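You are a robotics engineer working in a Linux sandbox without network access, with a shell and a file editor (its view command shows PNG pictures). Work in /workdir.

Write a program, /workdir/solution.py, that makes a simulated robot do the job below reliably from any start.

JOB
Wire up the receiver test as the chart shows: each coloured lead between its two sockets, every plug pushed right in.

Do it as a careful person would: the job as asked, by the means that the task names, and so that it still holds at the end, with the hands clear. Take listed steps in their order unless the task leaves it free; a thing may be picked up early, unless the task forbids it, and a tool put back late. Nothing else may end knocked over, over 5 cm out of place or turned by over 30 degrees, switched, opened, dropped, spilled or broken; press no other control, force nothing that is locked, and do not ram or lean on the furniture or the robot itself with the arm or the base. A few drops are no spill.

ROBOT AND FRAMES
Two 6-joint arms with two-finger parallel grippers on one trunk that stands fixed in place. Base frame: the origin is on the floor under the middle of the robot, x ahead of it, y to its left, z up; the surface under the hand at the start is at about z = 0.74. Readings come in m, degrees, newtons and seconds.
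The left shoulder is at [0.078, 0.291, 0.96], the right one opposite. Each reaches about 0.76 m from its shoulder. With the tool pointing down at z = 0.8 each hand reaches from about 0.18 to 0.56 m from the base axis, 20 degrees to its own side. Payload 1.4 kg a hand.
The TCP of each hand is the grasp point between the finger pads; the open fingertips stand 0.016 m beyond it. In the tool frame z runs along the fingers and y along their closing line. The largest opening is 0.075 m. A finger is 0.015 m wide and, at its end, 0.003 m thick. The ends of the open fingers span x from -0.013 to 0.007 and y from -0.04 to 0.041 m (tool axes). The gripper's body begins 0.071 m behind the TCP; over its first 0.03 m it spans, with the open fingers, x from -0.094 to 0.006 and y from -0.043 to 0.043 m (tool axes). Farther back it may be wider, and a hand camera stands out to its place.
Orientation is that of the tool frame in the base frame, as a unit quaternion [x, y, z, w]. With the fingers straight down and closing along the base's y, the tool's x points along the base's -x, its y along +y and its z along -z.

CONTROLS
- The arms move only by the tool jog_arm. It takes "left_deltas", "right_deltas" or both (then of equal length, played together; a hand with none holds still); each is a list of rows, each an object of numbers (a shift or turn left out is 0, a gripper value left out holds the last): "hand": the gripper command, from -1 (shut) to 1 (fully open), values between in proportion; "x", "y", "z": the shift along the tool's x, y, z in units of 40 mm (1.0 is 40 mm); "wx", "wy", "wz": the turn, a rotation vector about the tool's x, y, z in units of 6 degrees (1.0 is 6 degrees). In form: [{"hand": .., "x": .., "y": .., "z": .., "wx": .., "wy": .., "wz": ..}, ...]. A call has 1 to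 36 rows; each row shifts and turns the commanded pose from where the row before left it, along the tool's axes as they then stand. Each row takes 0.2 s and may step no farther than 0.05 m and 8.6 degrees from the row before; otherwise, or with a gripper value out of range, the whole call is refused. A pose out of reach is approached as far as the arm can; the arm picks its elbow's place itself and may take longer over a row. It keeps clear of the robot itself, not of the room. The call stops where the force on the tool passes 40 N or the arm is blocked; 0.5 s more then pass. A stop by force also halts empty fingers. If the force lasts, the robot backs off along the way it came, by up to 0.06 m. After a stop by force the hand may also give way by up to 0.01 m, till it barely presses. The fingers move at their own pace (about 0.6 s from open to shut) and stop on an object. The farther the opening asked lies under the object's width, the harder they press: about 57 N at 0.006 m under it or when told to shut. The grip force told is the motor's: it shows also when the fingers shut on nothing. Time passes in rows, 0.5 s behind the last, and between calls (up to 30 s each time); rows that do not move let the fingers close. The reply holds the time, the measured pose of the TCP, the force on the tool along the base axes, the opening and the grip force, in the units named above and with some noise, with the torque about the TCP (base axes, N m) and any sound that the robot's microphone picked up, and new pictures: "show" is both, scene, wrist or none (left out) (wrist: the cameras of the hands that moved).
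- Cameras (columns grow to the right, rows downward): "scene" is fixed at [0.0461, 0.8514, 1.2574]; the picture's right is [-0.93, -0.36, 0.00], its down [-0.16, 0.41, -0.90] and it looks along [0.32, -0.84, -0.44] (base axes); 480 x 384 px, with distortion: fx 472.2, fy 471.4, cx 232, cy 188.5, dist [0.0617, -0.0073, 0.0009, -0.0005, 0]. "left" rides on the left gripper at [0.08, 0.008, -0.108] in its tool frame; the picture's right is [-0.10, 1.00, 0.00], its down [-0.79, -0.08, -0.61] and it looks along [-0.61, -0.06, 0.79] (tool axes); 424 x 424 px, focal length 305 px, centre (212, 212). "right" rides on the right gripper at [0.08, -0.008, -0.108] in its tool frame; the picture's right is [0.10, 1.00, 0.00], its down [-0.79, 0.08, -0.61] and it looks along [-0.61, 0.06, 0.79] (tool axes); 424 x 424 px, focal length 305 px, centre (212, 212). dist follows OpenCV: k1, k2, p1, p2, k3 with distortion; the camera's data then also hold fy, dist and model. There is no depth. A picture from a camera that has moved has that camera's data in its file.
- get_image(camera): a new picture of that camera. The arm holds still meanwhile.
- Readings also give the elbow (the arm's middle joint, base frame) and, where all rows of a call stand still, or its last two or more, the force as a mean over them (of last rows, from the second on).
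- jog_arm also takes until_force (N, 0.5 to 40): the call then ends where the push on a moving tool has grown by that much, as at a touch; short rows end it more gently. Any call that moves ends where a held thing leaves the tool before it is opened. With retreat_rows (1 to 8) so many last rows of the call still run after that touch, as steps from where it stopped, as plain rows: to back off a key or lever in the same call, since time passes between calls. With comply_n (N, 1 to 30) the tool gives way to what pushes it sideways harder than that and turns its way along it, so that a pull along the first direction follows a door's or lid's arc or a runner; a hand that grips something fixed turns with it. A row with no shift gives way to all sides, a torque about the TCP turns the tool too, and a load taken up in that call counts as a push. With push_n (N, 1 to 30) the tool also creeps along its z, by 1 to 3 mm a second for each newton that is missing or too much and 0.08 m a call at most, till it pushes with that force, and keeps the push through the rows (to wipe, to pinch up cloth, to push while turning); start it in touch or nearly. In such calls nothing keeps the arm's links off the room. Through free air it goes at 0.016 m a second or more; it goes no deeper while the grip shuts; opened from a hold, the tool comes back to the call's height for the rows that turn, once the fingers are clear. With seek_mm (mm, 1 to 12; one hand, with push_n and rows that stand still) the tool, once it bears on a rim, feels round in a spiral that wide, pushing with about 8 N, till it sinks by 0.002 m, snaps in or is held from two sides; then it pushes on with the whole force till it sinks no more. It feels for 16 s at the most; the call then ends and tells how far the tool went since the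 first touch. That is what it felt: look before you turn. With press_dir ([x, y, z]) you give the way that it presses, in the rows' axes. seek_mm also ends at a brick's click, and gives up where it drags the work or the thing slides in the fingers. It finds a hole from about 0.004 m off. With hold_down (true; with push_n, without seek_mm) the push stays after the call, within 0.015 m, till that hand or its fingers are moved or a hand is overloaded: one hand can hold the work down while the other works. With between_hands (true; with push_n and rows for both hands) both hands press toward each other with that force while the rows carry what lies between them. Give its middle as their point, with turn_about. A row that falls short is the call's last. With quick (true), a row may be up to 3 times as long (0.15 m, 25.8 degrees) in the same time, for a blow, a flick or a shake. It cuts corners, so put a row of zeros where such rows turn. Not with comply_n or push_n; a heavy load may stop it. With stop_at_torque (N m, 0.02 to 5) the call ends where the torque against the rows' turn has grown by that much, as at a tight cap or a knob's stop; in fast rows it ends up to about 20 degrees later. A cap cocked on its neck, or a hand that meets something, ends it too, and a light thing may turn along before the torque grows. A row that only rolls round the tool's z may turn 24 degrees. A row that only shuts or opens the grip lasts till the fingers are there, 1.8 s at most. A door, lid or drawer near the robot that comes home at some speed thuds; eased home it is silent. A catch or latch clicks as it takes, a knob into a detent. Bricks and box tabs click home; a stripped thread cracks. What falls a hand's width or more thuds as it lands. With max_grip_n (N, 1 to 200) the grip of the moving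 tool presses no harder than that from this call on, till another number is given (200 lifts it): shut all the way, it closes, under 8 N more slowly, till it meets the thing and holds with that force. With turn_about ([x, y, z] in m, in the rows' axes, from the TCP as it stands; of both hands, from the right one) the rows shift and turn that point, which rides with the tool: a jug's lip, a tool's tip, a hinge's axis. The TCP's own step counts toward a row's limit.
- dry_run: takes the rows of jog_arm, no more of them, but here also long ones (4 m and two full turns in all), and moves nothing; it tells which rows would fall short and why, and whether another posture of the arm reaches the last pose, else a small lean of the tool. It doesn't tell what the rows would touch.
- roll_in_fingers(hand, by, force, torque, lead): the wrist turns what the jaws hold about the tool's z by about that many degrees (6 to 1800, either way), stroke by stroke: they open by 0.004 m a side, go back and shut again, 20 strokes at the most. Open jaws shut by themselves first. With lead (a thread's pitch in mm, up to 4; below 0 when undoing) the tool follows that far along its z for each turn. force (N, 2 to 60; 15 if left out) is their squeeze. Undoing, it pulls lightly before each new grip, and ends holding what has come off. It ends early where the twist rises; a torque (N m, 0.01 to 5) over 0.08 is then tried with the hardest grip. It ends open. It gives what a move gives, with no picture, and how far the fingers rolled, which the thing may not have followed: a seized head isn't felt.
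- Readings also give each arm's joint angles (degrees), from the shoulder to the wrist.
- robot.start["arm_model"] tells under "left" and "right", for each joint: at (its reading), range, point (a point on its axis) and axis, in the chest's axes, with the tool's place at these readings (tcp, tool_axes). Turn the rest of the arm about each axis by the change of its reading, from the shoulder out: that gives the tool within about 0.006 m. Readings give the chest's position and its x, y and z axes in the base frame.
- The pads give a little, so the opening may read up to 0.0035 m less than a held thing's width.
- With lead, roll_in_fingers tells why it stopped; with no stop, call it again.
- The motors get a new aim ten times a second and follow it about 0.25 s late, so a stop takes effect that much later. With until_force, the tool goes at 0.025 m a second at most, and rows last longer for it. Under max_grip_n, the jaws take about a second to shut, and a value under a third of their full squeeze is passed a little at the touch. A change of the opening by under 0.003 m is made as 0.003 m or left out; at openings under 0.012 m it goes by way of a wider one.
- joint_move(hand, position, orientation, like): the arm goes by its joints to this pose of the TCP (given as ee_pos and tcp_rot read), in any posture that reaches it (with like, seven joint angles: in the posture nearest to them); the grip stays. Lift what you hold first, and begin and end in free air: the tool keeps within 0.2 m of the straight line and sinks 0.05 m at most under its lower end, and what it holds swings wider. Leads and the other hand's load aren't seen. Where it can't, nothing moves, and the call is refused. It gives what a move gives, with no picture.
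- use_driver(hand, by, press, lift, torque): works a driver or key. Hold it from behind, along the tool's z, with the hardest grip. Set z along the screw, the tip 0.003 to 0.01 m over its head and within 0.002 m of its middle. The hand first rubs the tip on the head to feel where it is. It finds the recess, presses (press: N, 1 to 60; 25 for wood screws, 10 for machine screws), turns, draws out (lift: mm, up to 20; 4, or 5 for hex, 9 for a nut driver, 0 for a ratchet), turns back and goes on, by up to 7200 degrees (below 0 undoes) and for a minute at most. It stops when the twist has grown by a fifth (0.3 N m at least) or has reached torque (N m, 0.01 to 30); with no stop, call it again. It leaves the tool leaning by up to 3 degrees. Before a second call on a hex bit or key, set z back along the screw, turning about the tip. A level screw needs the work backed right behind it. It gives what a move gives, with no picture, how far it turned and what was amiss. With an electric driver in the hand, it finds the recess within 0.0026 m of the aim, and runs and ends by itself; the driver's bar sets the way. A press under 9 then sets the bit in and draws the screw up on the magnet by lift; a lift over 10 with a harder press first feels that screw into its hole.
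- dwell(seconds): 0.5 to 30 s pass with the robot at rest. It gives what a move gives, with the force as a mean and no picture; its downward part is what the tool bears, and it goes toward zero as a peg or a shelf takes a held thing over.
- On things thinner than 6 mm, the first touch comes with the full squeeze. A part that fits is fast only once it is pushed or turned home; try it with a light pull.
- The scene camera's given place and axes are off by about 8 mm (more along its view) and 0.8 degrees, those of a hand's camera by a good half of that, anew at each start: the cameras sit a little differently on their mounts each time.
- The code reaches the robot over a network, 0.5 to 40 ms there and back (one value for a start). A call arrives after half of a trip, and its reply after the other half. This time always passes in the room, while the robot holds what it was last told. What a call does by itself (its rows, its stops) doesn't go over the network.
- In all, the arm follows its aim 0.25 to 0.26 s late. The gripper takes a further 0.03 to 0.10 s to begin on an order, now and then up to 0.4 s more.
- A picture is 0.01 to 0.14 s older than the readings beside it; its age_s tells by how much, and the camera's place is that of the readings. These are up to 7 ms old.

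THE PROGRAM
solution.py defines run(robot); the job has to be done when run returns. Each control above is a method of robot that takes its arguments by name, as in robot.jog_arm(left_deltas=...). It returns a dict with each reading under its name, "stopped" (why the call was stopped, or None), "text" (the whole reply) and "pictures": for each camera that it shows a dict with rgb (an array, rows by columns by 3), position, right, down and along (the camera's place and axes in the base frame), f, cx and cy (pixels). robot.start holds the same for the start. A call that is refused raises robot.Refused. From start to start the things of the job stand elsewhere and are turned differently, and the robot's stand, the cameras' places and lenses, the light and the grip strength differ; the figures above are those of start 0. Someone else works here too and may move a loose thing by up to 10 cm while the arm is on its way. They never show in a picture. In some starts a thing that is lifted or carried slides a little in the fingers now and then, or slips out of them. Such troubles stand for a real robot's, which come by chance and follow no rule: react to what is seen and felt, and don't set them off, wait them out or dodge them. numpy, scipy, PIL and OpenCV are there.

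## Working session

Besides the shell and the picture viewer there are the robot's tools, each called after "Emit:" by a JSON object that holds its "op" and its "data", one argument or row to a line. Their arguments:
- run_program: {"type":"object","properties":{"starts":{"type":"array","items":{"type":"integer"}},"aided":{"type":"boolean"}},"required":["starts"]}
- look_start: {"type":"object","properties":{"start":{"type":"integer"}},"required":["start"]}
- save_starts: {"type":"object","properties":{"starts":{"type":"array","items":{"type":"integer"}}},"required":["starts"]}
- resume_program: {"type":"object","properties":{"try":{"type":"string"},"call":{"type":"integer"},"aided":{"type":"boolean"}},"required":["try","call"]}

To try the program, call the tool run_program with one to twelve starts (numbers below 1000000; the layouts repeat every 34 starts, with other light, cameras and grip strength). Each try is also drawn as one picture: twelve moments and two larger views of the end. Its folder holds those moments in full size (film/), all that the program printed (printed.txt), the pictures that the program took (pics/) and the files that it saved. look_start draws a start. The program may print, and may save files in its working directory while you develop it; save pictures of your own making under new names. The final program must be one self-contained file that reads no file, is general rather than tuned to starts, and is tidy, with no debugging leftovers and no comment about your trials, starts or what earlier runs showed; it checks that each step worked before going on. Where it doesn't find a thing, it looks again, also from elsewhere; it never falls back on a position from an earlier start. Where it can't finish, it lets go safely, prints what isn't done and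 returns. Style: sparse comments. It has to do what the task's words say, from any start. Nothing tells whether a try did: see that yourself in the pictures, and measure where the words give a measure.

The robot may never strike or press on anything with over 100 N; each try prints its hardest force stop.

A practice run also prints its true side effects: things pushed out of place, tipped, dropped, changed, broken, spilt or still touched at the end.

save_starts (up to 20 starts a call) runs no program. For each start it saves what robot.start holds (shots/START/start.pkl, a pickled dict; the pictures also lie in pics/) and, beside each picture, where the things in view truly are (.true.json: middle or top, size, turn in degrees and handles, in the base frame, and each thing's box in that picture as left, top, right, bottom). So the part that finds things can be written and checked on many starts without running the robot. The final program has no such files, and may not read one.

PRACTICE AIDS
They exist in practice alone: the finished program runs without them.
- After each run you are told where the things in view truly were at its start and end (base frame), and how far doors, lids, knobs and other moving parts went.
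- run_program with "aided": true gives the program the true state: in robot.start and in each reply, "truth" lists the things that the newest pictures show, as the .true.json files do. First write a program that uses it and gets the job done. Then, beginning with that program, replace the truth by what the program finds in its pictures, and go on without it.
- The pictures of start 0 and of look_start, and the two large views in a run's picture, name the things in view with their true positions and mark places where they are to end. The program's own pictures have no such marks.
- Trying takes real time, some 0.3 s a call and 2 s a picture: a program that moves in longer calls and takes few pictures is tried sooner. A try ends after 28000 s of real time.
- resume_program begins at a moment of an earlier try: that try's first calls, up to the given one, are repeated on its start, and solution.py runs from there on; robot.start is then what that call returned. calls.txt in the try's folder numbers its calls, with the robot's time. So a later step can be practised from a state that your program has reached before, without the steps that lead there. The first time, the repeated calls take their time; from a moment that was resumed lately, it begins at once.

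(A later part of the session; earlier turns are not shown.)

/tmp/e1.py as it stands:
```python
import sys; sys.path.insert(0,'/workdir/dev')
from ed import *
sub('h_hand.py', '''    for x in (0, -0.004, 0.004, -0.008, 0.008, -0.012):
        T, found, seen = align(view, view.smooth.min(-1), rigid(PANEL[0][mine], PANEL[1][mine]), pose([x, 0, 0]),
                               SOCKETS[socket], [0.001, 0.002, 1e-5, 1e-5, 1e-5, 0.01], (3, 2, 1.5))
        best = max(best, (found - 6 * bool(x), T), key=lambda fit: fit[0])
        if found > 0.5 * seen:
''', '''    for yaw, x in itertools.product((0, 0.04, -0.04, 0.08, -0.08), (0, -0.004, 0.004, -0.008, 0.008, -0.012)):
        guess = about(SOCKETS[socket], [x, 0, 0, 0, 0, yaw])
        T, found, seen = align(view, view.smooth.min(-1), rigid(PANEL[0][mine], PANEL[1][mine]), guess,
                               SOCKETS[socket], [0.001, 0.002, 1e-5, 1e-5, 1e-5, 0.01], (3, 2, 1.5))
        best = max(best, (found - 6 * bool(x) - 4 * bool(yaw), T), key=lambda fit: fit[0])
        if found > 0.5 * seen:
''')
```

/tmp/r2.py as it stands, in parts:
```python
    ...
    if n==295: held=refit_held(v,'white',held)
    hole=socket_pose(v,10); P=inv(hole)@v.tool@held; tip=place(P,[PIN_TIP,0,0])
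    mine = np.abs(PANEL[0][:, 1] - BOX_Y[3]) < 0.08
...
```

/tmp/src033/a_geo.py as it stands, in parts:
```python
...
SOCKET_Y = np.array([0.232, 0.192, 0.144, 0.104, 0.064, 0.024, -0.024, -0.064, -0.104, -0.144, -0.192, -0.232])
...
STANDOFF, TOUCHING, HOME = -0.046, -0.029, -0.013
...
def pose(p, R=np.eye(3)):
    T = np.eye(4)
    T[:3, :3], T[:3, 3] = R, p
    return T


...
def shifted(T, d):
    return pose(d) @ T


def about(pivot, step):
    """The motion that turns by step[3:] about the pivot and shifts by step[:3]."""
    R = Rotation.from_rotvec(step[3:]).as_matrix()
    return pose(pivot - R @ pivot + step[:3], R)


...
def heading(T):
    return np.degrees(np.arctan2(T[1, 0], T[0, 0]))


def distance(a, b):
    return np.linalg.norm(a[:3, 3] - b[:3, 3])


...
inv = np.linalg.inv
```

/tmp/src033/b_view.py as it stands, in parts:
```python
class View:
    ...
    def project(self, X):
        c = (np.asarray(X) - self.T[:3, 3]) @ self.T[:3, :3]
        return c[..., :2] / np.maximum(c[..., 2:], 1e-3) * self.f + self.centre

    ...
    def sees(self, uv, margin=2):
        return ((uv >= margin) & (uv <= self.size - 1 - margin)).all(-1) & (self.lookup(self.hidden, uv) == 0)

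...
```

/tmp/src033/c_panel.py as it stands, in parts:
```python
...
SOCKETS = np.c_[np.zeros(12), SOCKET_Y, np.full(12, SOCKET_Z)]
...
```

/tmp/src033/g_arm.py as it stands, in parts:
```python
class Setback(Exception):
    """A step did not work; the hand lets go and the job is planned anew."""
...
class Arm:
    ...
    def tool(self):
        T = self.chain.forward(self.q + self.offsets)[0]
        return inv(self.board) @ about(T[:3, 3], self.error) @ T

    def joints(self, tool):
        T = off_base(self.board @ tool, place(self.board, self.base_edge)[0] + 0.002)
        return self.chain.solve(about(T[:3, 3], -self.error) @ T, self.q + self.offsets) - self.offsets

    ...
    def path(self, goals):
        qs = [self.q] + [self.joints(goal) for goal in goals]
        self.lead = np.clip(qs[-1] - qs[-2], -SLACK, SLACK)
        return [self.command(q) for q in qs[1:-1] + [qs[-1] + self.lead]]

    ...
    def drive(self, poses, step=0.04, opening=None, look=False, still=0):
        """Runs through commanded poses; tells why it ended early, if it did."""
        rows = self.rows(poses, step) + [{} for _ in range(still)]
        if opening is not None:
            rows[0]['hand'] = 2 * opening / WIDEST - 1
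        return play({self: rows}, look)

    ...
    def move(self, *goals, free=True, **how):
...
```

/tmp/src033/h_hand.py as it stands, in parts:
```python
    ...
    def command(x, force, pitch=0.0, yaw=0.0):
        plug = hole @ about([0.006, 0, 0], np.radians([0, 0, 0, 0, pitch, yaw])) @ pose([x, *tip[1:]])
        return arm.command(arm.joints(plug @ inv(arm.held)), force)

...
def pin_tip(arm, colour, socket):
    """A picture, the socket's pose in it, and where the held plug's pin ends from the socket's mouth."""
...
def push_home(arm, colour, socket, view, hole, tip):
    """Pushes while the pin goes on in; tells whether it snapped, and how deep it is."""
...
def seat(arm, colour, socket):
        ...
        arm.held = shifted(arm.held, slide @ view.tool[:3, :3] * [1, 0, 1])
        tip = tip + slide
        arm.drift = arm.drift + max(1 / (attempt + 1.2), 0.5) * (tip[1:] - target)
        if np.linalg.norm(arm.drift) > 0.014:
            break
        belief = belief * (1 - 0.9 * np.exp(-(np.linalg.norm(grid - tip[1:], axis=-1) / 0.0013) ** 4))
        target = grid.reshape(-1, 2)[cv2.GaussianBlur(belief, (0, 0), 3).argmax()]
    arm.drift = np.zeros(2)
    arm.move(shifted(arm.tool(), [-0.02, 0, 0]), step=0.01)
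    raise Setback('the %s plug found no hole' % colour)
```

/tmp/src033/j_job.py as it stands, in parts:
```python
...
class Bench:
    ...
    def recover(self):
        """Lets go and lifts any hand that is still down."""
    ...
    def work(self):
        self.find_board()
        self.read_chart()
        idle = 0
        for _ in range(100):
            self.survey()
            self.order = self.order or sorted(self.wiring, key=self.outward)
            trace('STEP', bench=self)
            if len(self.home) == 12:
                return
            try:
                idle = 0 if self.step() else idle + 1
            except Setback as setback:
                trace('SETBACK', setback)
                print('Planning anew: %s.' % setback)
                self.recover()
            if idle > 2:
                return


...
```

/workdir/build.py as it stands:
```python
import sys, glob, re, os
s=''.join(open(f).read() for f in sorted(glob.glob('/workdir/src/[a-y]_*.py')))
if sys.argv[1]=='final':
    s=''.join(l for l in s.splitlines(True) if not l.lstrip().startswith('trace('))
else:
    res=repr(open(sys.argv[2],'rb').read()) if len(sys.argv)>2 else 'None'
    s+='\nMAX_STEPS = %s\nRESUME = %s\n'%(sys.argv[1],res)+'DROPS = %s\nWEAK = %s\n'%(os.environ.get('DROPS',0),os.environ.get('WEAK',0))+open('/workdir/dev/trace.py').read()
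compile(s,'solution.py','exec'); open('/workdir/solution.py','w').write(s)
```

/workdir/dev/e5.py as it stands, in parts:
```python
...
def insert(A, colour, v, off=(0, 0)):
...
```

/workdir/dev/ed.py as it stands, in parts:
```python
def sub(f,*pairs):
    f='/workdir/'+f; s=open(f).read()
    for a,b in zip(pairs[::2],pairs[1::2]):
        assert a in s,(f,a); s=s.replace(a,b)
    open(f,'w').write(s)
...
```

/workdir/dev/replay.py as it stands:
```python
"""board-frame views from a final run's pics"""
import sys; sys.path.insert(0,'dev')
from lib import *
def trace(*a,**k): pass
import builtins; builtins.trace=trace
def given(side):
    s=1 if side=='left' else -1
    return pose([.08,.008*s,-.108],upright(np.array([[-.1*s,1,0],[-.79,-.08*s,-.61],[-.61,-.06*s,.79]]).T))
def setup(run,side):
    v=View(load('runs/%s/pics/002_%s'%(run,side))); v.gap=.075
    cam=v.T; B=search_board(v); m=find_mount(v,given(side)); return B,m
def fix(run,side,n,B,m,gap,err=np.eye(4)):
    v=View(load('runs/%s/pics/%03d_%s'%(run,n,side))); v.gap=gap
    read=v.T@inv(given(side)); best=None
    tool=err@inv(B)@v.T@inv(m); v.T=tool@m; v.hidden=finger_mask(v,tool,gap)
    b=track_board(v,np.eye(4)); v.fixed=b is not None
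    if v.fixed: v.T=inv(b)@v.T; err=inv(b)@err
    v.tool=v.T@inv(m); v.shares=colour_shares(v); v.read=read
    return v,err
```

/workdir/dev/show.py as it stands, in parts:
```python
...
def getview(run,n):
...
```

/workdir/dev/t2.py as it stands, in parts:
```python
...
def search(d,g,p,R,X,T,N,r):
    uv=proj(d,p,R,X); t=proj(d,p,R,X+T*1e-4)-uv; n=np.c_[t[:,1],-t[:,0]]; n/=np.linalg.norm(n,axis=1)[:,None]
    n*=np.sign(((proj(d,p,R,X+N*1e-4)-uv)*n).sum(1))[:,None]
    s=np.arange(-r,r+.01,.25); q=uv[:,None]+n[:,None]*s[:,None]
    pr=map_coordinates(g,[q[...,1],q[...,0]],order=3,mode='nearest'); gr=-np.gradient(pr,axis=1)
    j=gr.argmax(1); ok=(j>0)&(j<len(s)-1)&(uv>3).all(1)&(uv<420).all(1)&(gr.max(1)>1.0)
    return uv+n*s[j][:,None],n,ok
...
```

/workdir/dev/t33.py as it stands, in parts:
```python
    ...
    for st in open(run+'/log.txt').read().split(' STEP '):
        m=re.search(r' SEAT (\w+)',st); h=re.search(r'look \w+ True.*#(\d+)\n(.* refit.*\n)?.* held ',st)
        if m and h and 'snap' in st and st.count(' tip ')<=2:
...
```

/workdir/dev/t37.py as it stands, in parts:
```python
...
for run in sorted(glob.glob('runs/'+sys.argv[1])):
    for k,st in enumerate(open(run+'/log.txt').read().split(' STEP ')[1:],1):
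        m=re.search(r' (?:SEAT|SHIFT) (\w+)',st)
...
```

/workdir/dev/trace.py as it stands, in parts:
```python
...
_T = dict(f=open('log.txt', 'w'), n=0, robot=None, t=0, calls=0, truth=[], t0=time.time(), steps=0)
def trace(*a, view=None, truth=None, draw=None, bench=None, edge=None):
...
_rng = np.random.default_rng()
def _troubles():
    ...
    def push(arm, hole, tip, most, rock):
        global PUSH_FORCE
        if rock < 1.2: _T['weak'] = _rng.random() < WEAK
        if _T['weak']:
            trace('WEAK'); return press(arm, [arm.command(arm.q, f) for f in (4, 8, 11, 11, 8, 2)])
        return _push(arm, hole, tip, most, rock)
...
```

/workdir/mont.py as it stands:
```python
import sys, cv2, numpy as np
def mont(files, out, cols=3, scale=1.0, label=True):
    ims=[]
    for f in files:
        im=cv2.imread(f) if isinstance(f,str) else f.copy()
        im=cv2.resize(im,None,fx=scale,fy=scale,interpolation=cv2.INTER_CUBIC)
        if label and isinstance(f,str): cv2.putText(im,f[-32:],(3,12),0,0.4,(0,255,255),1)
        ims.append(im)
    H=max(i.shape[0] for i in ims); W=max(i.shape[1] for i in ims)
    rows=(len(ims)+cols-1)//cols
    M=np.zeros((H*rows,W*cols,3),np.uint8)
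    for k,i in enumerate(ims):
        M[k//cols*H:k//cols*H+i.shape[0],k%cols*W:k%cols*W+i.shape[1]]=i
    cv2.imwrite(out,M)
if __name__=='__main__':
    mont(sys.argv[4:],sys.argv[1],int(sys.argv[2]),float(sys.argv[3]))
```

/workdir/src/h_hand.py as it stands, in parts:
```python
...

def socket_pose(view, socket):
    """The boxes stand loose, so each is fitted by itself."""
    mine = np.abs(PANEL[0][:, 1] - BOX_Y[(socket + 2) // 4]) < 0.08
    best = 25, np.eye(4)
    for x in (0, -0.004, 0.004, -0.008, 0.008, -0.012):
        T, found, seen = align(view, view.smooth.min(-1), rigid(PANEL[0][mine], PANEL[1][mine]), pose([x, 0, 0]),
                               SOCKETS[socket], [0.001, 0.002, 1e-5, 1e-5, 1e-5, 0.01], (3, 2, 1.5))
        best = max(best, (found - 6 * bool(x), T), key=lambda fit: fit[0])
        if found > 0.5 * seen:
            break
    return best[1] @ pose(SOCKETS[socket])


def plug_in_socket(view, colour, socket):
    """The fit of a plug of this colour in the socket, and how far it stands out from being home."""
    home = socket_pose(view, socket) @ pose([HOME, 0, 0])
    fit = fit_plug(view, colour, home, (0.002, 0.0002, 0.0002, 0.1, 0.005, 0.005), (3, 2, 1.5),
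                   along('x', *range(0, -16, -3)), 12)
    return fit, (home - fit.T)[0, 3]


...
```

```bash
cd /workdir; sed -i "s/'h_hand.py'/'src\/h_hand.py'/" /tmp/e1.py; cp src/h_hand.py /tmp/h_old.py; python3 /tmp/e1.py; cat dev/lib.py | tail -25; cat dev/show.py; ls runs | tail -30
```

```text
import json, pickle, glob, sys, os
sys.path.insert(0,'/workdir')
from mont import mont
for f in sorted(glob.glob('/workdir/src/[a-y]_*.py')): exec(compile(open(f).read(), f, 'exec'))
np.set_printoptions(precision=4, suppress=True, linewidth=170)
def load(f):
    f=f.replace('.png','')
    d=json.load(open(f+'.json')); d['rgb']=cv2.imread(f+'.png')[:,:,::-1].copy(); return d
def draw(view, pts=(), scale=2, gamma=1.0):
    im=cv2.resize((255*(view.rgb[:,:,::-1]/255.)**gamma).astype(np.uint8),None,fx=scale,fy=scale,interpolation=cv2.INTER_CUBIC)
    for uv,col in pts:
        for u,v in np.reshape(uv,(-1,2)):
            if abs(u)<2000 and abs(v)<2000: cv2.circle(im,(int((u+.5)*scale*16-8),int((v+.5)*scale*16-8)),12,col,-1,cv2.LINE_AA,4)
    return im
# python3 dev/show.py run out cols scale n n n ... [crop=u0,v0,u1,v1] [g=gamma]
import sys; sys.path.insert(0,'/workdir/dev')
from lib import *
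def getview(run,n):
    d=pickle.load(open('%s/views/%03d.pkl'%(run,n),'rb'))
    rgb=cv2.imdecode(d['rgb'],1)
    f=glob.glob(run+'/pics/*_left.json')+glob.glob(run+'/pics/*_right.json')
    j=json.load(open(f[0]))
    v=View(dict(rgb=rgb,f=d.get('f',j['f']),cx=j['cx'],cy=j['cy'],position=d['T'][:3,3],right=d['T'][:3,0],down=d['T'][:3,1],along=d['T'][:3,2]))
    v.tool,v.gap,v.truth=d['tool'],d['gap'],d['truth']
    if v.tool is not None: v.hidden=finger_mask(v,v.tool,v.gap); v.shares=colour_shares(v)
    p='%s/views/%03d.T'%(run,n)
    v.plug=pickle.load(open(p,'rb')) if os.path.exists(p) else None
    return v
if __name__=='__main__':
    run=glob.glob('/workdir/runs/'+sys.argv[1])[0]; out=sys.argv[2]; cols=int(sys.argv[3]); sc=float(sys.argv[4])
    kw=dict(a.split('=') for a in sys.argv[5:] if '=' in a); ims=[]
    for n in [int(a) for a in sys.argv[5:] if '=' not in a]:
        v=getview(run,n); pts=[]
        if v.tool is not None and 'bare' not in kw:
            pts=[(v.project(PANEL[0]),(0,255,0)),(v.project(place(v.tool,finger_edges(v.gap)[0])),(255,255,0))]
        if v.plug is not None and 'bare' not in kw:
            pts+=[(v.project(plug_outline(v,v.plug)[0]),(255,0,255)),(v.project(place(v.plug,[[PIN_TIP,0,0]])),(0,0,255))]
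        im=draw(v,pts,sc,float(kw.get('g',0.7)))
        if 'crop' in kw:
            u0,v0,u1,v1=[int(int(c)*sc) for c in kw['crop'].split(',')]; im=im[v0:v1,u0:u1]
        im=im[::-1,::-1].copy(); cv2.putText(im,str(n),(4,16),0,.55,(0,255,255),2); ims.append(im)
    while len(ims)%cols: ims.append(np.zeros_like(ims[0]))
    cv2.imwrite('/workdir/v/'+out,np.vstack([np.hstack(ims[i:i+cols]) for i in range(0,len(ims),cols)]))
029_start129
029_start132
029_start140
029_start147
030_start161
030_start174
030_start176
030_start181
031_start154
031_start170
031_start174
031_start181
032_start166
032_start177
032_start190
032_start195
032_start200
032_start208
033_start300
033_start301
033_start302
033_start303
033_start304
033_start305
033_start306
033_start307
033_start308
033_start309
033_start310
033_start311
```

```bash
cd /workdir; cat > /tmp/c1.py <<'E'
import sys; sys.path.insert(0,'/workdir/dev')
from show import *
import re, time
new=socket_pose
src=open('/tmp/h_old.py').read(); i=src.index('def socket_pose'); j=src.index('def plug_in_socket')
import lib
g=dict(lib.__dict__); exec(src[i:j],g); old=g['socket_pose']
N=0;D=0;t0=t1=0
for run in sorted(glob.glob('runs/03[012]*')):
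    for l in open(run+'/log.txt'):
        m=re.search(r'look \w+ True.*#(\d+)',l)
        if not m: continue
        v=getview(run,int(m[1]))
        for s in range(12):
            if v.sees(v.project(SOCKETS[s] - [[0, 0, 0], [0.04, 0, 0]]), 10).all() or (v.gap<.014 and abs(v.tool[1,3]-SOCKET_Y[s])<.01 and v.tool[2,3]>.05):
                t=time.time(); a=old(v,s); t0+=time.time()-t; t=time.time(); b=new(v,s); t1+=time.time()-t; N+=1
                if distance(a,b)>.0005:
                    D+=1; print(run[5:],m[1],s,round(v.gap*1000),np.round((a[:3,3]-SOCKETS[s])*1000,1),np.round((b[:3,3]-SOCKETS[s])*1000,1),round(heading(b),1))
print(N,D,t0/N,t1/N)
E
timeout 550 python3 /tmp/c1.py | tail -60; python3 /tmp/r2.py | cut -c1-60
```

```text
7989 0 0.01176430854052473 0.01248976605036095
295 tip [-17.    0.3   2.8] rot [-0.2  0.4 -0.7] (61, 72, 0,
296 tip [-1.6 -0.2 -0.1] rot [0.3 0.6 0.3] (52, 68, 0, 0, [0
297 tip [-2.  -0.8  2.9] rot [-0.1  0.6  0.1] (54, 70, 0, 0,
298 tip [-0.4 -0.6  1.6] rot [0.4 0.2 0.2] (52, 69, 0, 0, [0
300 tip [-0.1  0.5  0.5] rot [0.2 0.5 0.2] (53, 67, 0, 0, [-
301 tip [ 4.  -0.  -1.6] rot [ 0.7 -0.5  0.4] (52, 67, 0, 0,
302 tip [ 8.  -0.1 -1.6] rot [-0.2  1.7 -0.1] (53, 68, 0, 0,
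303 tip [ 7.6 -0.2 -1.6] rot [ 0.2  3.8 -1.4] (23, 65, 0, 0,
304 tip [ 5.1 -0.5  1. ] rot [-0.5 -0.1 -2. ] (28, 68, 0, 0,
305 tip [3.6 0.1 1.5] rot [ 0.1  1.6 -1.8] (29, 66, 0, 0, [-
306 tip [3.4 0.8 1.6] rot [-0.  -0.5 -1.4] (27, 66, 0, 0, [-
308 tip [1.2 1.2 2.1] rot [-0.1 -0.3 -1.4] (28, 66, 0, 0, [-
```

```bash
cd /workdir; cat > /tmp/e2.py <<'E'
import sys; sys.path.insert(0,'/workdir/dev')
from ed import *
sub('src/h_hand.py', '''    arm.move(shifted(arm.tool(), [-0.02, 0, 0]), step=0.01)
    raise Setback('the %s plug found no hole' % colour)
''', '''    arm.move(shifted(arm.tool(), [-0.012, 0, 0]), step=0.01, free=False, look=True)
    view, hole, tip = pin_tip(arm, colour, socket)
    box_came_along = tip[0] > -0.003
    if box_came_along:
        return push_home(arm, colour, socket, view, hole, tip)[0]
    arm.move(shifted(arm.tool(), [-0.01, 0, 0]), step=0.01)
    raise Setback('the %s plug found no hole' % colour)
''')
sub('src/j_job.py', '''        idle = 0
''', '''        idle = bumps = 0
''', '''                self.recover()
            if idle > 2:
''', '''                bumps += 'force' in str(setback)
                self.recover()
            if idle > 2 or bumps > 3:
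''')
sub('dev/trace.py', '''        if rock < 1.2: _T['weak'] = _rng.random() < WEAK
''', '''        if rock < 1.2 and JAM and tip[0] < 0.0075 and _rng.random() < JAM:
            def c(x, force, pitch):
                plug = hole @ about([0.006, 0, 0], np.radians([0, 0, 0, 0, pitch, 0])) @ pose([x, *tip[1:]])
                return arm.command(arm.joints(plug @ inv(arm.held)), force)
            p = _rng.choice([-7, 7]); x = TOUCHING + 0.008; trace('JAM', p)
            arm.drive([c(x, 6, 0), c(x, 8, 0), c(x, 8, p / 2), c(x, 8, p), c(x, 12, p), c(x, 12, p), c(x, 0, p), c(x - 0.006, -3, p), c(x - 0.01, -4, p)], look=True, still=1)
            arm.reply['stopped'] = 'jam'
            return False
        if rock < 1.2: _T['weak'] = _rng.random() < WEAK
''')
sub('build.py', "'DROPS = %s\\nWEAK = %s\\n'%(os.environ.get('DROPS',0),os.environ.get('WEAK',0))", "'DROPS = %s\\nWEAK = %s\\nJAM = %s\\n'%(os.environ.get('DROPS',0),os.environ.get('WEAK',0),os.environ.get('JAM',0))")
E
python3 /tmp/e2.py; cat dev/sm.sh dev/st.sh; JAM=0.5 python3 build.py 100
```

```text
#!/bin/bash
# one line per step: dev/sm.sh '021_*'
for d in /workdir/runs/$1; do echo "== $(basename $d)"; python3 - $d/log.txt "${2:-0}" <<'P'
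import sys,re
out=[]; cur=''; n=0
for l in open(sys.argv[1]):
    w=l.split()
    if len(w)<3: continue
    k=w[2]; r=' '.join(w[3:])
    if k=='STEP': out.append(cur); cur='%s@%s'%(w[3],w[0])
    elif k in('SHIFT','SEAT','AGAIN'): cur+=' '+k+' '+re.sub(r'[\[\].]','',r).replace('left','L').replace('right','R').replace('  ',' ')
    elif k=='gripped': cur+=" g(%s)"%",".join(str(round(float(x))) for x in re.search(r'\[(.*?)\]',r)[1].split()[::2])
    elif k=='held':
        m=[float(x) for x in re.search(r'\[(.*?)\]',r)[1].split()]; t=re.search(r'true-est \[(.*?)\] (\S+)',r)
        if max(map(abs,m))>2 or (t and max(abs(float(x)) for x in t[1].split())>4): cur+=' HELD%s%s'%(m[::2],t and t[1]+'/'+t[2])
    elif k=='tip': cur+=' t%d'%round(float(re.search(r'\[(.*?)\]',r)[1].split()[0]))
    elif k=='push': cur+=' P'
    elif k in('DROP','WEAK'): cur+=' '+k
    elif k=='base': cur+=' base'+w[-1]
    elif k=='inspect': cur+=' i%s'%re.search(r'\[(.*?)\]',r)[1].split()[0]
    elif k=='chart': cur+=' c'+('-' if 'None' in r else '+')
    elif k=='TEXT': cur+=' snap' if 'snap' in r else ' <'+r[:28]+'>'
    elif k in('SETBACK','STOPPED','BLOCKED'): cur+=' '+k+' '+r[:75]
    elif k=='look' and w[4]=='False': cur+=' nofix'+w[-1]
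    elif k=='survey': cur+=' s'+(str(len(w[4:])//2) if w[3]=='False' else '?')
    elif k=='END' or k=='Traceback': cur+='\n'+' '.join(w)
out.append(cur)
if sys.argv[2]=='1': out=[o for o in out if re.search(r'base|DROP|WEAK|SETBACK|STOPPED|BLOCKED|AGAIN|HELD|<|END|Trace|(t-?\d+ .*){4}| P .* P ',o)]
print('\n'.join(out))
P
done
st () 
{ 
    sed -n "/ STEP $2\$/,/ STEP $(($2+1))\$/p" runs/$1/log.txt | grep -v -e ' dry ' -e ' lag ' -e both -e sockets -e survey | cut -c1-170 | tr -s ' ' | head -${3:-16}
}
```

Emit:
{"op": "run_program", "data": {
  "starts": [311,5,208,306],
  "aided": true
}}

```text
start 311: the program ran to its end; ended at 531 s after 359 calls; force stops 0; side effects: none; picture: runs/034_start311/film.png
truly, at the start (base frame, m): red test lead middle [0.284, 0.214, 0.753]; red banana plug middle [0.371, 0.243, 0.756], turned -90.0 degrees; red banana plug middle [0.371, 0.185, 0.756], turned -90.0 degrees; black test lead middle [0.284, -0.006, 0.753]; black banana plug middle [0.372, 0.023, 0.756], turned -90.0 degrees; black banana plug middle [0.372, -0.035, 0.756], turned -90.0 degrees; yellow test lead middle [0.284, 0.104, 0.753]; yellow banana plug middle [0.371, 0.133, 0.756], turned -90.0 degrees; yellow banana plug middle [0.372, 0.075, 0.756], turned -90.0 degrees; green test lead middle [0.285, -0.226, 0.753]; green banana plug middle [0.373, -0.197, 0.756], turned -90.0 degrees; green banana plug middle [0.373, -0.255, 0.756], turned -90.0 degrees; blue test lead middle [0.285, -0.116, 0.753]; blue banana plug middle [0.372, -0.087, 0.756], turned -90.0 degrees; blue banana plug middle [0.373, -0.145, 0.756], turned -90.0 degrees; white test lead middle [0.286, -0.336, 0.753]
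truly, at the end (base frame, m): red test lead middle [0.349, 0.107, 0.791]; red banana plug middle [0.424, 0.043, 0.802], turned -90.0 degrees; red banana plug middle [0.423, 0.171, 0.802], turned -89.0 degrees; black test lead middle [0.34, 0.091, 0.79]; black banana plug middle [0.424, 0.131, 0.802], turned -90.0 degrees; black banana plug middle [0.424, 0.083, 0.802], turned -90.0 degrees; yellow test lead middle [0.35, -0.044, 0.789]; yellow banana plug middle [0.424, -0.085, 0.802], turned -90.0 degrees; yellow banana plug middle [0.424, 0.003, 0.802], turned -89.0 degrees; green test lead middle [0.349, -0.078, 0.792]; green banana plug middle [0.425, -0.125, 0.802], turned -90.0 degrees; green banana plug middle [0.424, -0.037, 0.802], turned -89.0 degrees; blue test lead middle [0.343, -0.229, 0.79]; blue banana plug middle [0.425, -0.165, 0.802], turned -89.0 degrees; blue banana plug middle [0.425, -0.292, 0.802], turned -90.0 degrees; white test lead middle [0.345, -0.223, 0.794]
12 of 12 plugs are pushed home.

start 5: the program ran to its end; ended at 578 s after 370 calls; force stops 0; side effects: none; picture: runs/034_start5/film.png
truly, at the start (base frame, m): red test lead middle [0.284, 0.214, 0.753]; red banana plug middle [0.371, 0.243, 0.756], turned -90.0 degrees; red banana plug middle [0.371, 0.185, 0.756], turned -90.0 degrees; black test lead middle [0.284, -0.006, 0.753]; black banana plug middle [0.372, 0.023, 0.756], turned -90.0 degrees; black banana plug middle [0.372, -0.035, 0.756], turned -90.0 degrees; yellow test lead middle [0.284, 0.104, 0.753]; yellow banana plug middle [0.371, 0.133, 0.756], turned -90.0 degrees; yellow banana plug middle [0.372, 0.075, 0.756], turned -90.0 degrees; green test lead middle [0.285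, -0.226, 0.753]; green banana plug middle [0.373, -0.197, 0.756], turned -90.0 degrees; green banana plug middle [0.373, -0.255, 0.756], turned -90.0 degrees; blue test lead middle [0.285, -0.116, 0.753]; blue banana plug middle [0.372, -0.087, 0.756], turned -90.0 degrees; blue banana plug middle [0.373, -0.145, 0.756], turned -90.0 degrees; white test lead middle [0.286, -0.336, 0.753]
truly, at the end (base frame, m): red test lead middle [0.35, 0.108, 0.792]; red banana plug middle [0.425, 0.044, 0.802], turned -90.0 degrees; red banana plug middle [0.424, 0.171, 0.802], turned -89.0 degrees; black test lead middle [0.34, 0.092, 0.791]; black banana plug middle [0.424, 0.131, 0.802], turned -89.0 degrees; black banana plug middle [0.425, 0.083, 0.802], turned -89.0 degrees; yellow test lead middle [0.351, -0.044, 0.789]; yellow banana plug middle [0.425, -0.086, 0.802], turned -90.0 degrees; yellow banana plug middle [0.425, 0.003, 0.802], turned -89.0 degrees; green test lead middle [0.35, -0.078, 0.792]; green banana plug middle [0.426, -0.126, 0.802], turned -90.0 degrees; green banana plug middle [0.425, -0.037, 0.802], turned -89.0 degrees; blue test lead middle [0.344, -0.229, 0.791]; blue banana plug middle [0.426, -0.166, 0.802], turned -89.0 degrees; blue banana plug middle [0.426, -0.291, 0.802], turned -90.0 degrees; white test lead middle [0.345, -0.224, 0.794]
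12 of 12 plugs are pushed home.

start 208: the program ran to its end; ended at 559 s after 381 calls; force stops 0; side effects: none; picture: runs/034_start208/film.png
truly, at the start (base frame, m): red test lead middle [0.236, 0.353, 0.753]; red banana plug middle [0.324, 0.383, 0.756], turned -89.0 degrees; red banana plug middle [0.324, 0.325, 0.756], turned -89.0 degrees; black test lead middle [0.239, 0.133, 0.753]; black banana plug middle [0.326, 0.163, 0.756], turned -89.0 degrees; black banana plug middle [0.327, 0.105, 0.756], turned -89.0 degrees; yellow test lead middle [0.238, 0.243, 0.753]; yellow banana plug middle [0.325, 0.273, 0.756], turned -89.0 degrees; yellow banana plug middle [0.326, 0.215, 0.756], turned -89.0 degrees; green test lead middle [0.242, -0.087, 0.753]; green banana plug middle [0.329, -0.057, 0.756], turned -89.0 degrees; green banana plug middle [0.33, -0.115, 0.756], turned -89.0 degrees; blue test lead middle [0.24, 0.023, 0.753]; blue banana plug middle [0.328, 0.053, 0.756], turned -89.0 degrees; blue banana plug middle [0.328, -0.005, 0.756], turned -89.0 degrees; white test lead middle [0.243, -0.197, 0.753]
truly, at the end (base frame, m): red test lead middle [0.303, 0.248, 0.791]; red banana plug middle [0.378, 0.184, 0.802], turned -90.0 degrees; red banana plug middle [0.376, 0.312, 0.802], turned -89.0 degrees; black test lead middle [0.293, 0.232, 0.791]; black banana plug middle [0.377, 0.272, 0.802], turned -89.0 degrees; black banana plug middle [0.377, 0.224, 0.802], turned -89.0 degrees; yellow test lead middle [0.305, 0.096, 0.789]; yellow banana plug middle [0.379, 0.056, 0.802], turned -90.0 degrees; yellow banana plug middle [0.378, 0.144, 0.802], turned -89.0 degrees; green test lead middle [0.303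, 0.062, 0.793]; green banana plug middle [0.38, 0.016, 0.802], turned -90.0 degrees; green banana plug middle [0.379, 0.104, 0.802], turned -89.0 degrees; blue test lead middle [0.299, -0.089, 0.79]; blue banana plug middle [0.38, -0.024, 0.802], turned -89.0 degrees; blue banana plug middle [0.382, -0.152, 0.802], turned -90.0 degrees; white test lead middle [0.3, -0.085, 0.794]
12 of 12 plugs are pushed home.

start 306: the program ran to its end; ended at 580 s after 433 calls; force stops 0; side effects: none; picture: runs/034_start306/film.png
truly, at the start (base frame, m): red test lead middle [0.244, 0.302, 0.753]; red banana plug middle [0.332, 0.33, 0.756], turned -90.0 degrees; red banana plug middle [0.331, 0.272, 0.756], turned -90.0 degrees; black test lead middle [0.243, 0.082, 0.753]; black banana plug middle [0.33, 0.11, 0.756], turned -90.0 degrees; black banana plug middle [0.33, 0.052, 0.756], turned -90.0 degrees; yellow test lead middle [0.243, 0.192, 0.753]; yellow banana plug middle [0.331, 0.22, 0.756], turned -90.0 degrees; yellow banana plug middle [0.331, 0.162, 0.756], turned -90.0 degrees; green test lead middle [0.241, -0.138, 0.753]; green banana plug middle [0.329, -0.11, 0.756], turned -90.0 degrees; green banana plug middle [0.329, -0.168, 0.756], turned -90.0 degrees; blue test lead middle [0.242, -0.028, 0.753]; blue banana plug middle [0.33, 0.0, 0.756], turned -90.0 degrees; blue banana plug middle [0.329, -0.058, 0.756], turned -90.0 degrees; white test lead middle [0.241, -0.248, 0.753]
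truly, at the end (base frame, m): red test lead middle [0.311, 0.194, 0.798]; red banana plug middle [0.383, 0.133, 0.802], turned -91.0 degrees; red banana plug middle [0.384, 0.258, 0.802], turned -90.0 degrees; black test lead middle [0.298, 0.195, 0.786]; black banana plug middle [0.384, 0.218, 0.802], turned -90.0 degrees; black banana plug middle [0.384, 0.173, 0.802], turned -90.0 degrees; yellow test lead middle [0.309, 0.045, 0.789]; yellow banana plug middle [0.382, 0.002, 0.802], turned -91.0 degrees; yellow banana plug middle [0.383, 0.093, 0.802], turned -90.0 degrees; green test lead middle [0.307, 0.011, 0.792]; green banana plug middle [0.382, -0.038, 0.802], turned -91.0 degrees; green banana plug middle [0.383, 0.053, 0.802], turned -90.0 degrees; blue test lead middle [0.3, -0.14, 0.787]; blue banana plug middle [0.382, -0.078, 0.802], turned -90.0 degrees; blue banana plug middle [0.381, -0.206, 0.802], turned -91.0 degrees; white test lead middle [0.301, -0.135, 0.793]
Planning anew: no arm reaches the white plug.
Planning anew: no arm reaches the white plug.
12 of 12 plugs are pushed home.
```

```bash
cd /workdir; sed -i "s/elif k in('DROP','WEAK')/elif k in('DROP','WEAK','JAM')/; s/base|DROP|WEAK/base|DROP|JAM|WEAK/" dev/sm.sh; dev/sm.sh '034_*' 1 | cut -c1-210; grep -h FINAL runs/034_*/log.txt
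```

```text
== 034_start208
 base165.0 base164.5 c- c+ c- c+ s12
6@88 SEAT yellow -40 135 8 4 L p38 g(-1,0) t-1 t0 t7 JAM t10 i5.46 s11
7@104 AGAIN 4 L g(-1,0) t10 P snap s11
8@117 SEAT yellow -56 187 41 6 L p38 g(-1,0) t6 JAM t10 i4.61 s10
9@131 AGAIN 6 L g(0,0) t9 P snap s10
19@278 SEAT red -39 246 7 0 L p38 g(-1,0) t6 JAM t7 i6.53 s3
20@292 AGAIN 0 L g(-2,0) t8 P snap s3
21@306 SEAT red -61 303 22 3 L p30 nofix#159 g(-3,-1) t7 JAM t8 i4.76 s2
22@322 AGAIN 3 L g(-1,0) t11 P snap s2
24@349 SEAT white -60 -299 -35 9 R p38 nofix#180 nofix#181 g(0,0) t3 JAM t8 i6.75 s0 s0 s0
25@365 AGAIN 9 R g(1,-1) t9 P snap s0 s0 s0
26@380
381 558.9 END real 1071 s
== 034_start306
 base164.5 base164.8 c+ c- c+ s12
7@106 SEAT yellow -56 187 41 6 L p38 g(-1,-2) HELD[0.0, 2.2] 0.9 0.3 -0.2/90 t-2 t5 JAM t11 i8.72 s10
8@122 AGAIN 6 L g(-1,0) t8 P snap s10
11@167 SEAT green -57 -187 -41 5 R p38 g(0,-1) t-2 t5 JAM t10 i6.17 s8
12@183 AGAIN 5 L g(-1,-1) t8 P snap s8
17@258 SEAT blue -43 -96 39 8 R p38 g(-1,-1) t-1 t4 JAM t8 i5.75 s4
18@273 AGAIN 8 R g(0,-2) t10 P t14 P snap s4
20@303 SEAT red -51 246 3 0 L p38 g(-2,-2) t3 JAM t8 i6.07 s3
21@317 AGAIN 0 L g(-1,-2) t8 P snap s3
22@330 SEAT red -61 302 23 3 L p38 nofix#164 g(0,0) t3 JAM t4 t6 JAM t4 t1 t3 JAM t6 t0 t0 t0 t0 t-2 P snap s2
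23@357 SETBACK no arm reaches the white plug s2
24@377 SETBACK no arm reaches the white plug s2
27@432
433 580.5 END real 1265 s
== 034_start311
 nofix#3 base159.9 base164.3 c- c+ c+ s12
5@75 SEAT yellow -62 136 1 4 L p38 g(-2,0) t-1 t0 t0 t5 P t12 P snap s11
7@110 SEAT green -63 -136 0 7 R p38 g(-1,-1) t-2 t6 JAM t10 i3.36 s9
8@125 AGAIN 7 R g(0,-1) t8 P snap s9
10@154 SEAT black -43 114 -7 1 L p38 g(0,-1) t6 JAM t7 i8.24 s7
11@168 AGAIN 1 L g(0,-1) t8 P snap s7
12@181 SEAT black -55 93 -30 2 L p38 g(-1,-2) t4 JAM t9 i4.76 s6
13@196 AGAIN 2 L g(2,-1) t10 P snap s6
16@240 SEAT blue -54 -98 42 8 R p38 g(-2,0) t5 JAM t6 i6.05 s4
17@254 AGAIN 8 R g(1,-1) t10 P snap s4
18@267 SEAT red -65 246 0 0 L p38 g(0,0) t6 JAM t8 i5.82 s3
19@283 AGAIN 0 L g(0,-1) t10 P snap s3
21@312 SEAT white -63 -256 -5 10 R p38 g(0,-1) t3 JAM t7 i5.67 s1
22@326 AGAIN 10 R g(0,-1) t10 P snap s1
24@358
359 531.1 END real 1065 s
== 034_start5
 nofix#3 base159.4 base164.0 c+ c+ s12
8@121 SEAT green -57 -187 -40 5 R p38 g(-1,-1) t-2 t5 JAM t10 i5.54 s6 s8
9@137 AGAIN 5 R g(0,-1) t8 P snap s8
10@151 SEAT black -43 113 -7 1 L p38 g(1,0) t-2 t4 JAM t10 i-0.19 s7
11@166 AGAIN 1 L g(0,0) t16 P t16 P snap s7
12@181 SEAT black -58 92 -33 2 L p38 g(0,1) t3 JAM t8 i-0.15 s6
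13@195 AGAIN 2 L g(0,0) t13 P snap s6
15@224 SEAT blue -43 -111 6 11 R p38 g(0,0) t-1 t0 t0 t2 JAM t7 i6.63 s5
16@241 AGAIN 11 R g(0,-1) t7 P t10 P STOPPED stopped in row 12 (right hand): the arm was blocked; the commanded pose is  t7 i5.85 s5
17@258 AGAIN 11 R g(0,-1) t9 P t14 P snap s5
20@301 SEAT red -62 302 20 3 L p38 nofix#167 g(-1,-1) t3 JAM t6 i3.05 s2
21@316 AGAIN 3 L g(-1,0) t13 P t16 P t18 P snap s2
23@345 SEAT white -61 -299 -36 9 R p38 nofix#190 nofix#191 g(0,0) t7 JAM t6 t2 t-1 t2 JAM t3 t4 P snap s0 s0 s0
24@369
370 577.6 END real 1208 s
 381  558.9 FINAL red[-11, 104, 53] red[-12, 232, 53] bla[-11, 192, 53] bla[-12, 144, 53] yel[-12, -24, 53] yel[-12, 64, 53] gre[-11, -64, 53] gre[-11, 24, 53] blu[-12, -104, 53] blu[-11, -232, 53]
 433  580.5 FINAL red[-11, 107, 53] red[-10, 232, 53] bla[-10, 192, 53] bla[-10, 147, 53] yel[-11, -24, 53] yel[-10, 67, 53] gre[-10, -64, 53] gre[-10, 27, 53] blu[-10, -104, 53] blu[-10, -232, 53]
 359  531.1 FINAL red[-11, 104, 53] red[-11, 232, 53] bla[-10, 192, 53] bla[-11, 144, 53] yel[-11, -24, 53] yel[-11, 64, 53] gre[-11, -64, 53] gre[-11, 24, 53] blu[-11, -104, 53] blu[-11, -231, 53]
 370  577.6 FINAL red[-10, 105, 53] red[-10, 232, 53] bla[-10, 192, 53] bla[-10, 144, 53] yel[-10, -25, 53] yel[-10, 64, 53] gre[-10, -65, 53] gre[-10, 24, 53] blu[-10, -105, 53] blu[-10, -230, 53]
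```

```bash
cd /workdir; dev/sm.sh '034_start306' | tail -9 | cut -c1-200; sed -n '/ STEP 23$/,/ STEP 24$/p' runs/034_start306/log.txt | cut -c1-250 | head -30;  sed -n '/ STEP 25$/,/ STEP 26$/p' runs/034_start306/log.txt | cut -c1-200 | grep -v lag | head -12; grep survey runs/034_start306/log.txt | tail -6; sed -n '/ STEP 22$/,/ STEP 23$/p' runs/034_start306/log.txt | grep -e tip -e JAM -e 'move' | cut -c1-190
```

```text
20@303 SEAT red -51 246 3 0 L p38 g(-2,-2) t3 JAM t8 i6.07 s3
21@317 AGAIN 0 L g(-1,-2) t8 P snap s3
22@330 SEAT red -61 302 23 3 L p38 nofix#164 g(0,0) t3 JAM t4 t6 JAM t4 t1 t3 JAM t6 t0 t0 t0 t0 t-2 P snap s2
23@357 SETBACK no arm reaches the white plug s2
24@377 SETBACK no arm reaches the white plug s2
25@397 SEAT white -39 -256 -11 10 R p38 g(3,2) t-2 t3 P snap s1
26@416 SEAT white -60 -300 -36 9 R p38 nofix#193 nofix#194 g(-1,0) t8 P snap s0 s0 s0
27@432
433 580.5 END real 1265 s
 357  514.7 STEP 23
 358  514.7 dry right [ -64. -256.   19.] every row is in reach
 359  514.7 dry right [ -25. -192.   66.] every row is in reach
 360  514.7 dry right [ -59. -264.   19.] every row is in reach
 361  514.7 dry right [ -25. -192.   66.] every row is in reach
 362  514.7 dry right [ -59. -252.   19.] every row is in reach
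 363  514.7 dry right [ -25. -192.   66.] every row is in reach
 364  514.7 dry right [ -64. -268.   19.] every row is in reach
 365  514.7 dry right [ -25. -192.   66.] every row is in reach
 366  514.7 dry right [ -59. -276.   19.] every row is in reach
 367  514.7 dry right [ -25. -192.   66.] every row is in reach
 368  514.7 dry right [ -64. -284.   19.] every row is in reach
 369  514.7 dry right [ -25. -192.   66.] every row is in reach
 370  514.7 dry right [ -59. -275.   19.] every row is in reach
 371  514.7 dry right [ -25. -192.   66.] every row is in reach
 372  514.7 dry right [ -64. -206.   19.] every row is in reach
 373  514.7 dry right [ -25. -192.   66.] every row is in reach
 374  514.7 dry right [ -59. -197.   19.] every row is in reach
 375  514.7 dry right [ -25. -192.   66.] every row is in reach
 375  514.7 SETBACK no arm reaches the white plug
 376  517.6 both None
 376  517.6    lag left [-0.35 -0.33 -0.04  0.16 -1.05 -0.43] [ 0.32 -0.27 -0.2   0.3  -0.02  0.17]
 376  517.6    lag right [ 0.08  1.07 -0.91 -0.16 -0.53 -0.14] [ 0.35  0.68 -0.29 -0.43 -0.11  0.41]
 376  517.6 look left True [ 1.6 -2.4  0.1] [0.5 0.4 0.9] #180
 376  517.6 look right True [ 0.2 -0.  -0.2] [0.  0.1 0.1] #181
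 376  517.6 sockets 0:0.88/-0.5 2:1.29/-0.8 4:1.36/0.4 5:1.40/0.7 6:1.26/-0.7 7:1.38/0.5 9:0.25/-0.8 11:1.58/-0.2
 376  517.6 survey False whi -39,-256,-10 whi -64,-303,-6
 377  520.3 both None
 377  520.3    lag left [-0.33  0.03  0.25 -0.05 -0.03 -0.16] [ 0.19 -0.26 -0.1   0.28 -0.03  0.11]
 377  520.3    lag right [ 0.11  0.11  0.69 -0.53  0.75  0.41] [ 0.39  0.72 -0.01 -0.64  0.19  0.57]
 397  526.0 STEP 25
 398  526.0 dry left [ -59. -252.   19.] left hand would fall short: row 1, 2, 3, 4, 5, 6 (row 1: the arm would meet the other arm; short by 0.025 m and 1.0 degrees; another posture of the arm reaches
 399  526.0 dry right [ -59. -252.   19.] every row is in reach
 400  526.0 dry right [ -25. -192.   66.] every row is in reach
 400  526.0 SEAT white [ -39. -256.] -11 10 right p38
 401  527.5 move right [ -57. -255.   71.] off [-0.9  0.1  2.5] None
 401  527.5 look right True [-2.6 -2.6  1.4] [ 0.8 -0.   1.3] #184
 401  527.5 recheck [-1.  -0.7 -0. ]
 401  527.5 plug [ -39.1 -256.3    6.6] [ -0.  -0. -10.] [0.88 0.87 0.06] [-0.  -0.6 -0.6]
 402  528.6 move right [ -57. -256.   37.] off [0.7 1.8 0.4] None
 402  528.6 look right True [ 0.5 -0.9  0.5] [0.1 0.3 0.2] #185
 402  528.6 plug [ -39.2 -256.7    6.8] [ -0.   -0.  -10.5] [0.62 0.7  0.05] [-0.  -0.4  0.1]
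 376  517.6 survey False whi -39,-256,-10 whi -64,-303,-6
 396  523.2 survey False whi -39,-256,-11 whi -64,-303,-6
 415  549.1 survey False whi -60,-300,-36
 429  571.7 survey False
 430  573.7 survey False
 431  575.9 survey False
 333  461.4 move left [-77. 296.  71.] off [ 1.1 -0.8  0.1] None
 334  462.5 move left [-77. 296.  37.] off [-0.3  0.1 -1.4] None
 335  463.5 move left [-77. 296.  20.] off [-0.5 -0.1 -2.2] None
 339  469.1 move left [-63. 104.  66.] off [-1.2 -0.8  1.2] None
 340  471.6 tip [ 2.6 -0.4  0.3] drift [-1.9 -2.1] [ 0.2  0.  -0. ] | true-est [3.  0.5 0.7] 90
 340  471.6 JAM -7
 341  474.9 tip [4.4 0.1 2. ] drift [-1.9 -2.1] [-0.3 -7.6  0.3] | true-est [2.4 0.1 0.9] 96
 342  477.4 tip [ 6.2 -0.2  2.2] drift [-2.2 -1.5] [-0.  -0.3 -1.1] | true-est [ 2.4 -0.  -0. ] 88
 342  477.4 JAM -7
 343  480.5 tip [4.3 1.1 4. ] drift [-2.2 -1.5] [-0.9 -8.5  0. ] | true-est [ 4.1 -1.  -0.7] 94
 344  483.1 tip [ 1.2 -0.2  4.3] drift [-2.3  0.3] [ 0.6 -0.2 -1.1] | true-est [ 5.4  1.2 -1.2] 86
 345  485.8 tip [ 2.8 -0.2  3.2] drift [-2.4  3. ] [ 0.7 -1.  -0.4] | true-est [ 8.2  0.3 -1.7] 89
 345  485.8 JAM 7
 346  488.9 tip [ 5.6  0.5 -1.3] drift [-2.4  3. ] [0.1 7.5 0.4] | true-est [ 6.6  1.9 -0.4] 87
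 347  491.7 tip [ 0.5 -0.1 -0.4] drift [-2.4  5.2] [1.2 0.8 0.3] | true-est [ 8.8  2.2 -0.9] 94
 348  494.4 tip [ 0.2 -0.3 -0.3] drift [-2.5  5.4] [ 0.7  0.5 -0. ] | true-est [ 9.2  1.9 -1. ] 94
 349  497.1 tip [ 0.4  0.  -0.1] drift [-2.7  5.9] [ 0.7  0.9 -0.2] | true-est [ 9.1  1.8 -1.3] 94
 350  499.8 tip [-0.  -0.1  0.1] drift [-2.8  6.7] [ 0.7  1.  -0.1] | true-est [ 9.4  1.9 -0.6] 93
 351  502.0 move left [-48. 107.  64.] off [ 6.8 -2.   0.2] None
 351  502.0 tip [-2.1  0.7  1.6] drift [0. 0.] [-0.1 -2.  -0.4] | true-est [11.2  1.3 -0.6] 93
 355  510.3 move left [-30. 106. 116.] off [-0.9 -0.8  1.5] None
```

```bash
cd /workdir; sed -i 's/box_came_along = tip\[0\] > -0.003/box_came_along = tip[0] > -0.005/' src/h_hand.py; python3 build.py 100; df -h /workdir | tail -1; du -sh runs
```

```text
/dev/vda        252G  7.9G   74G  10% /
5.9G	runs
```

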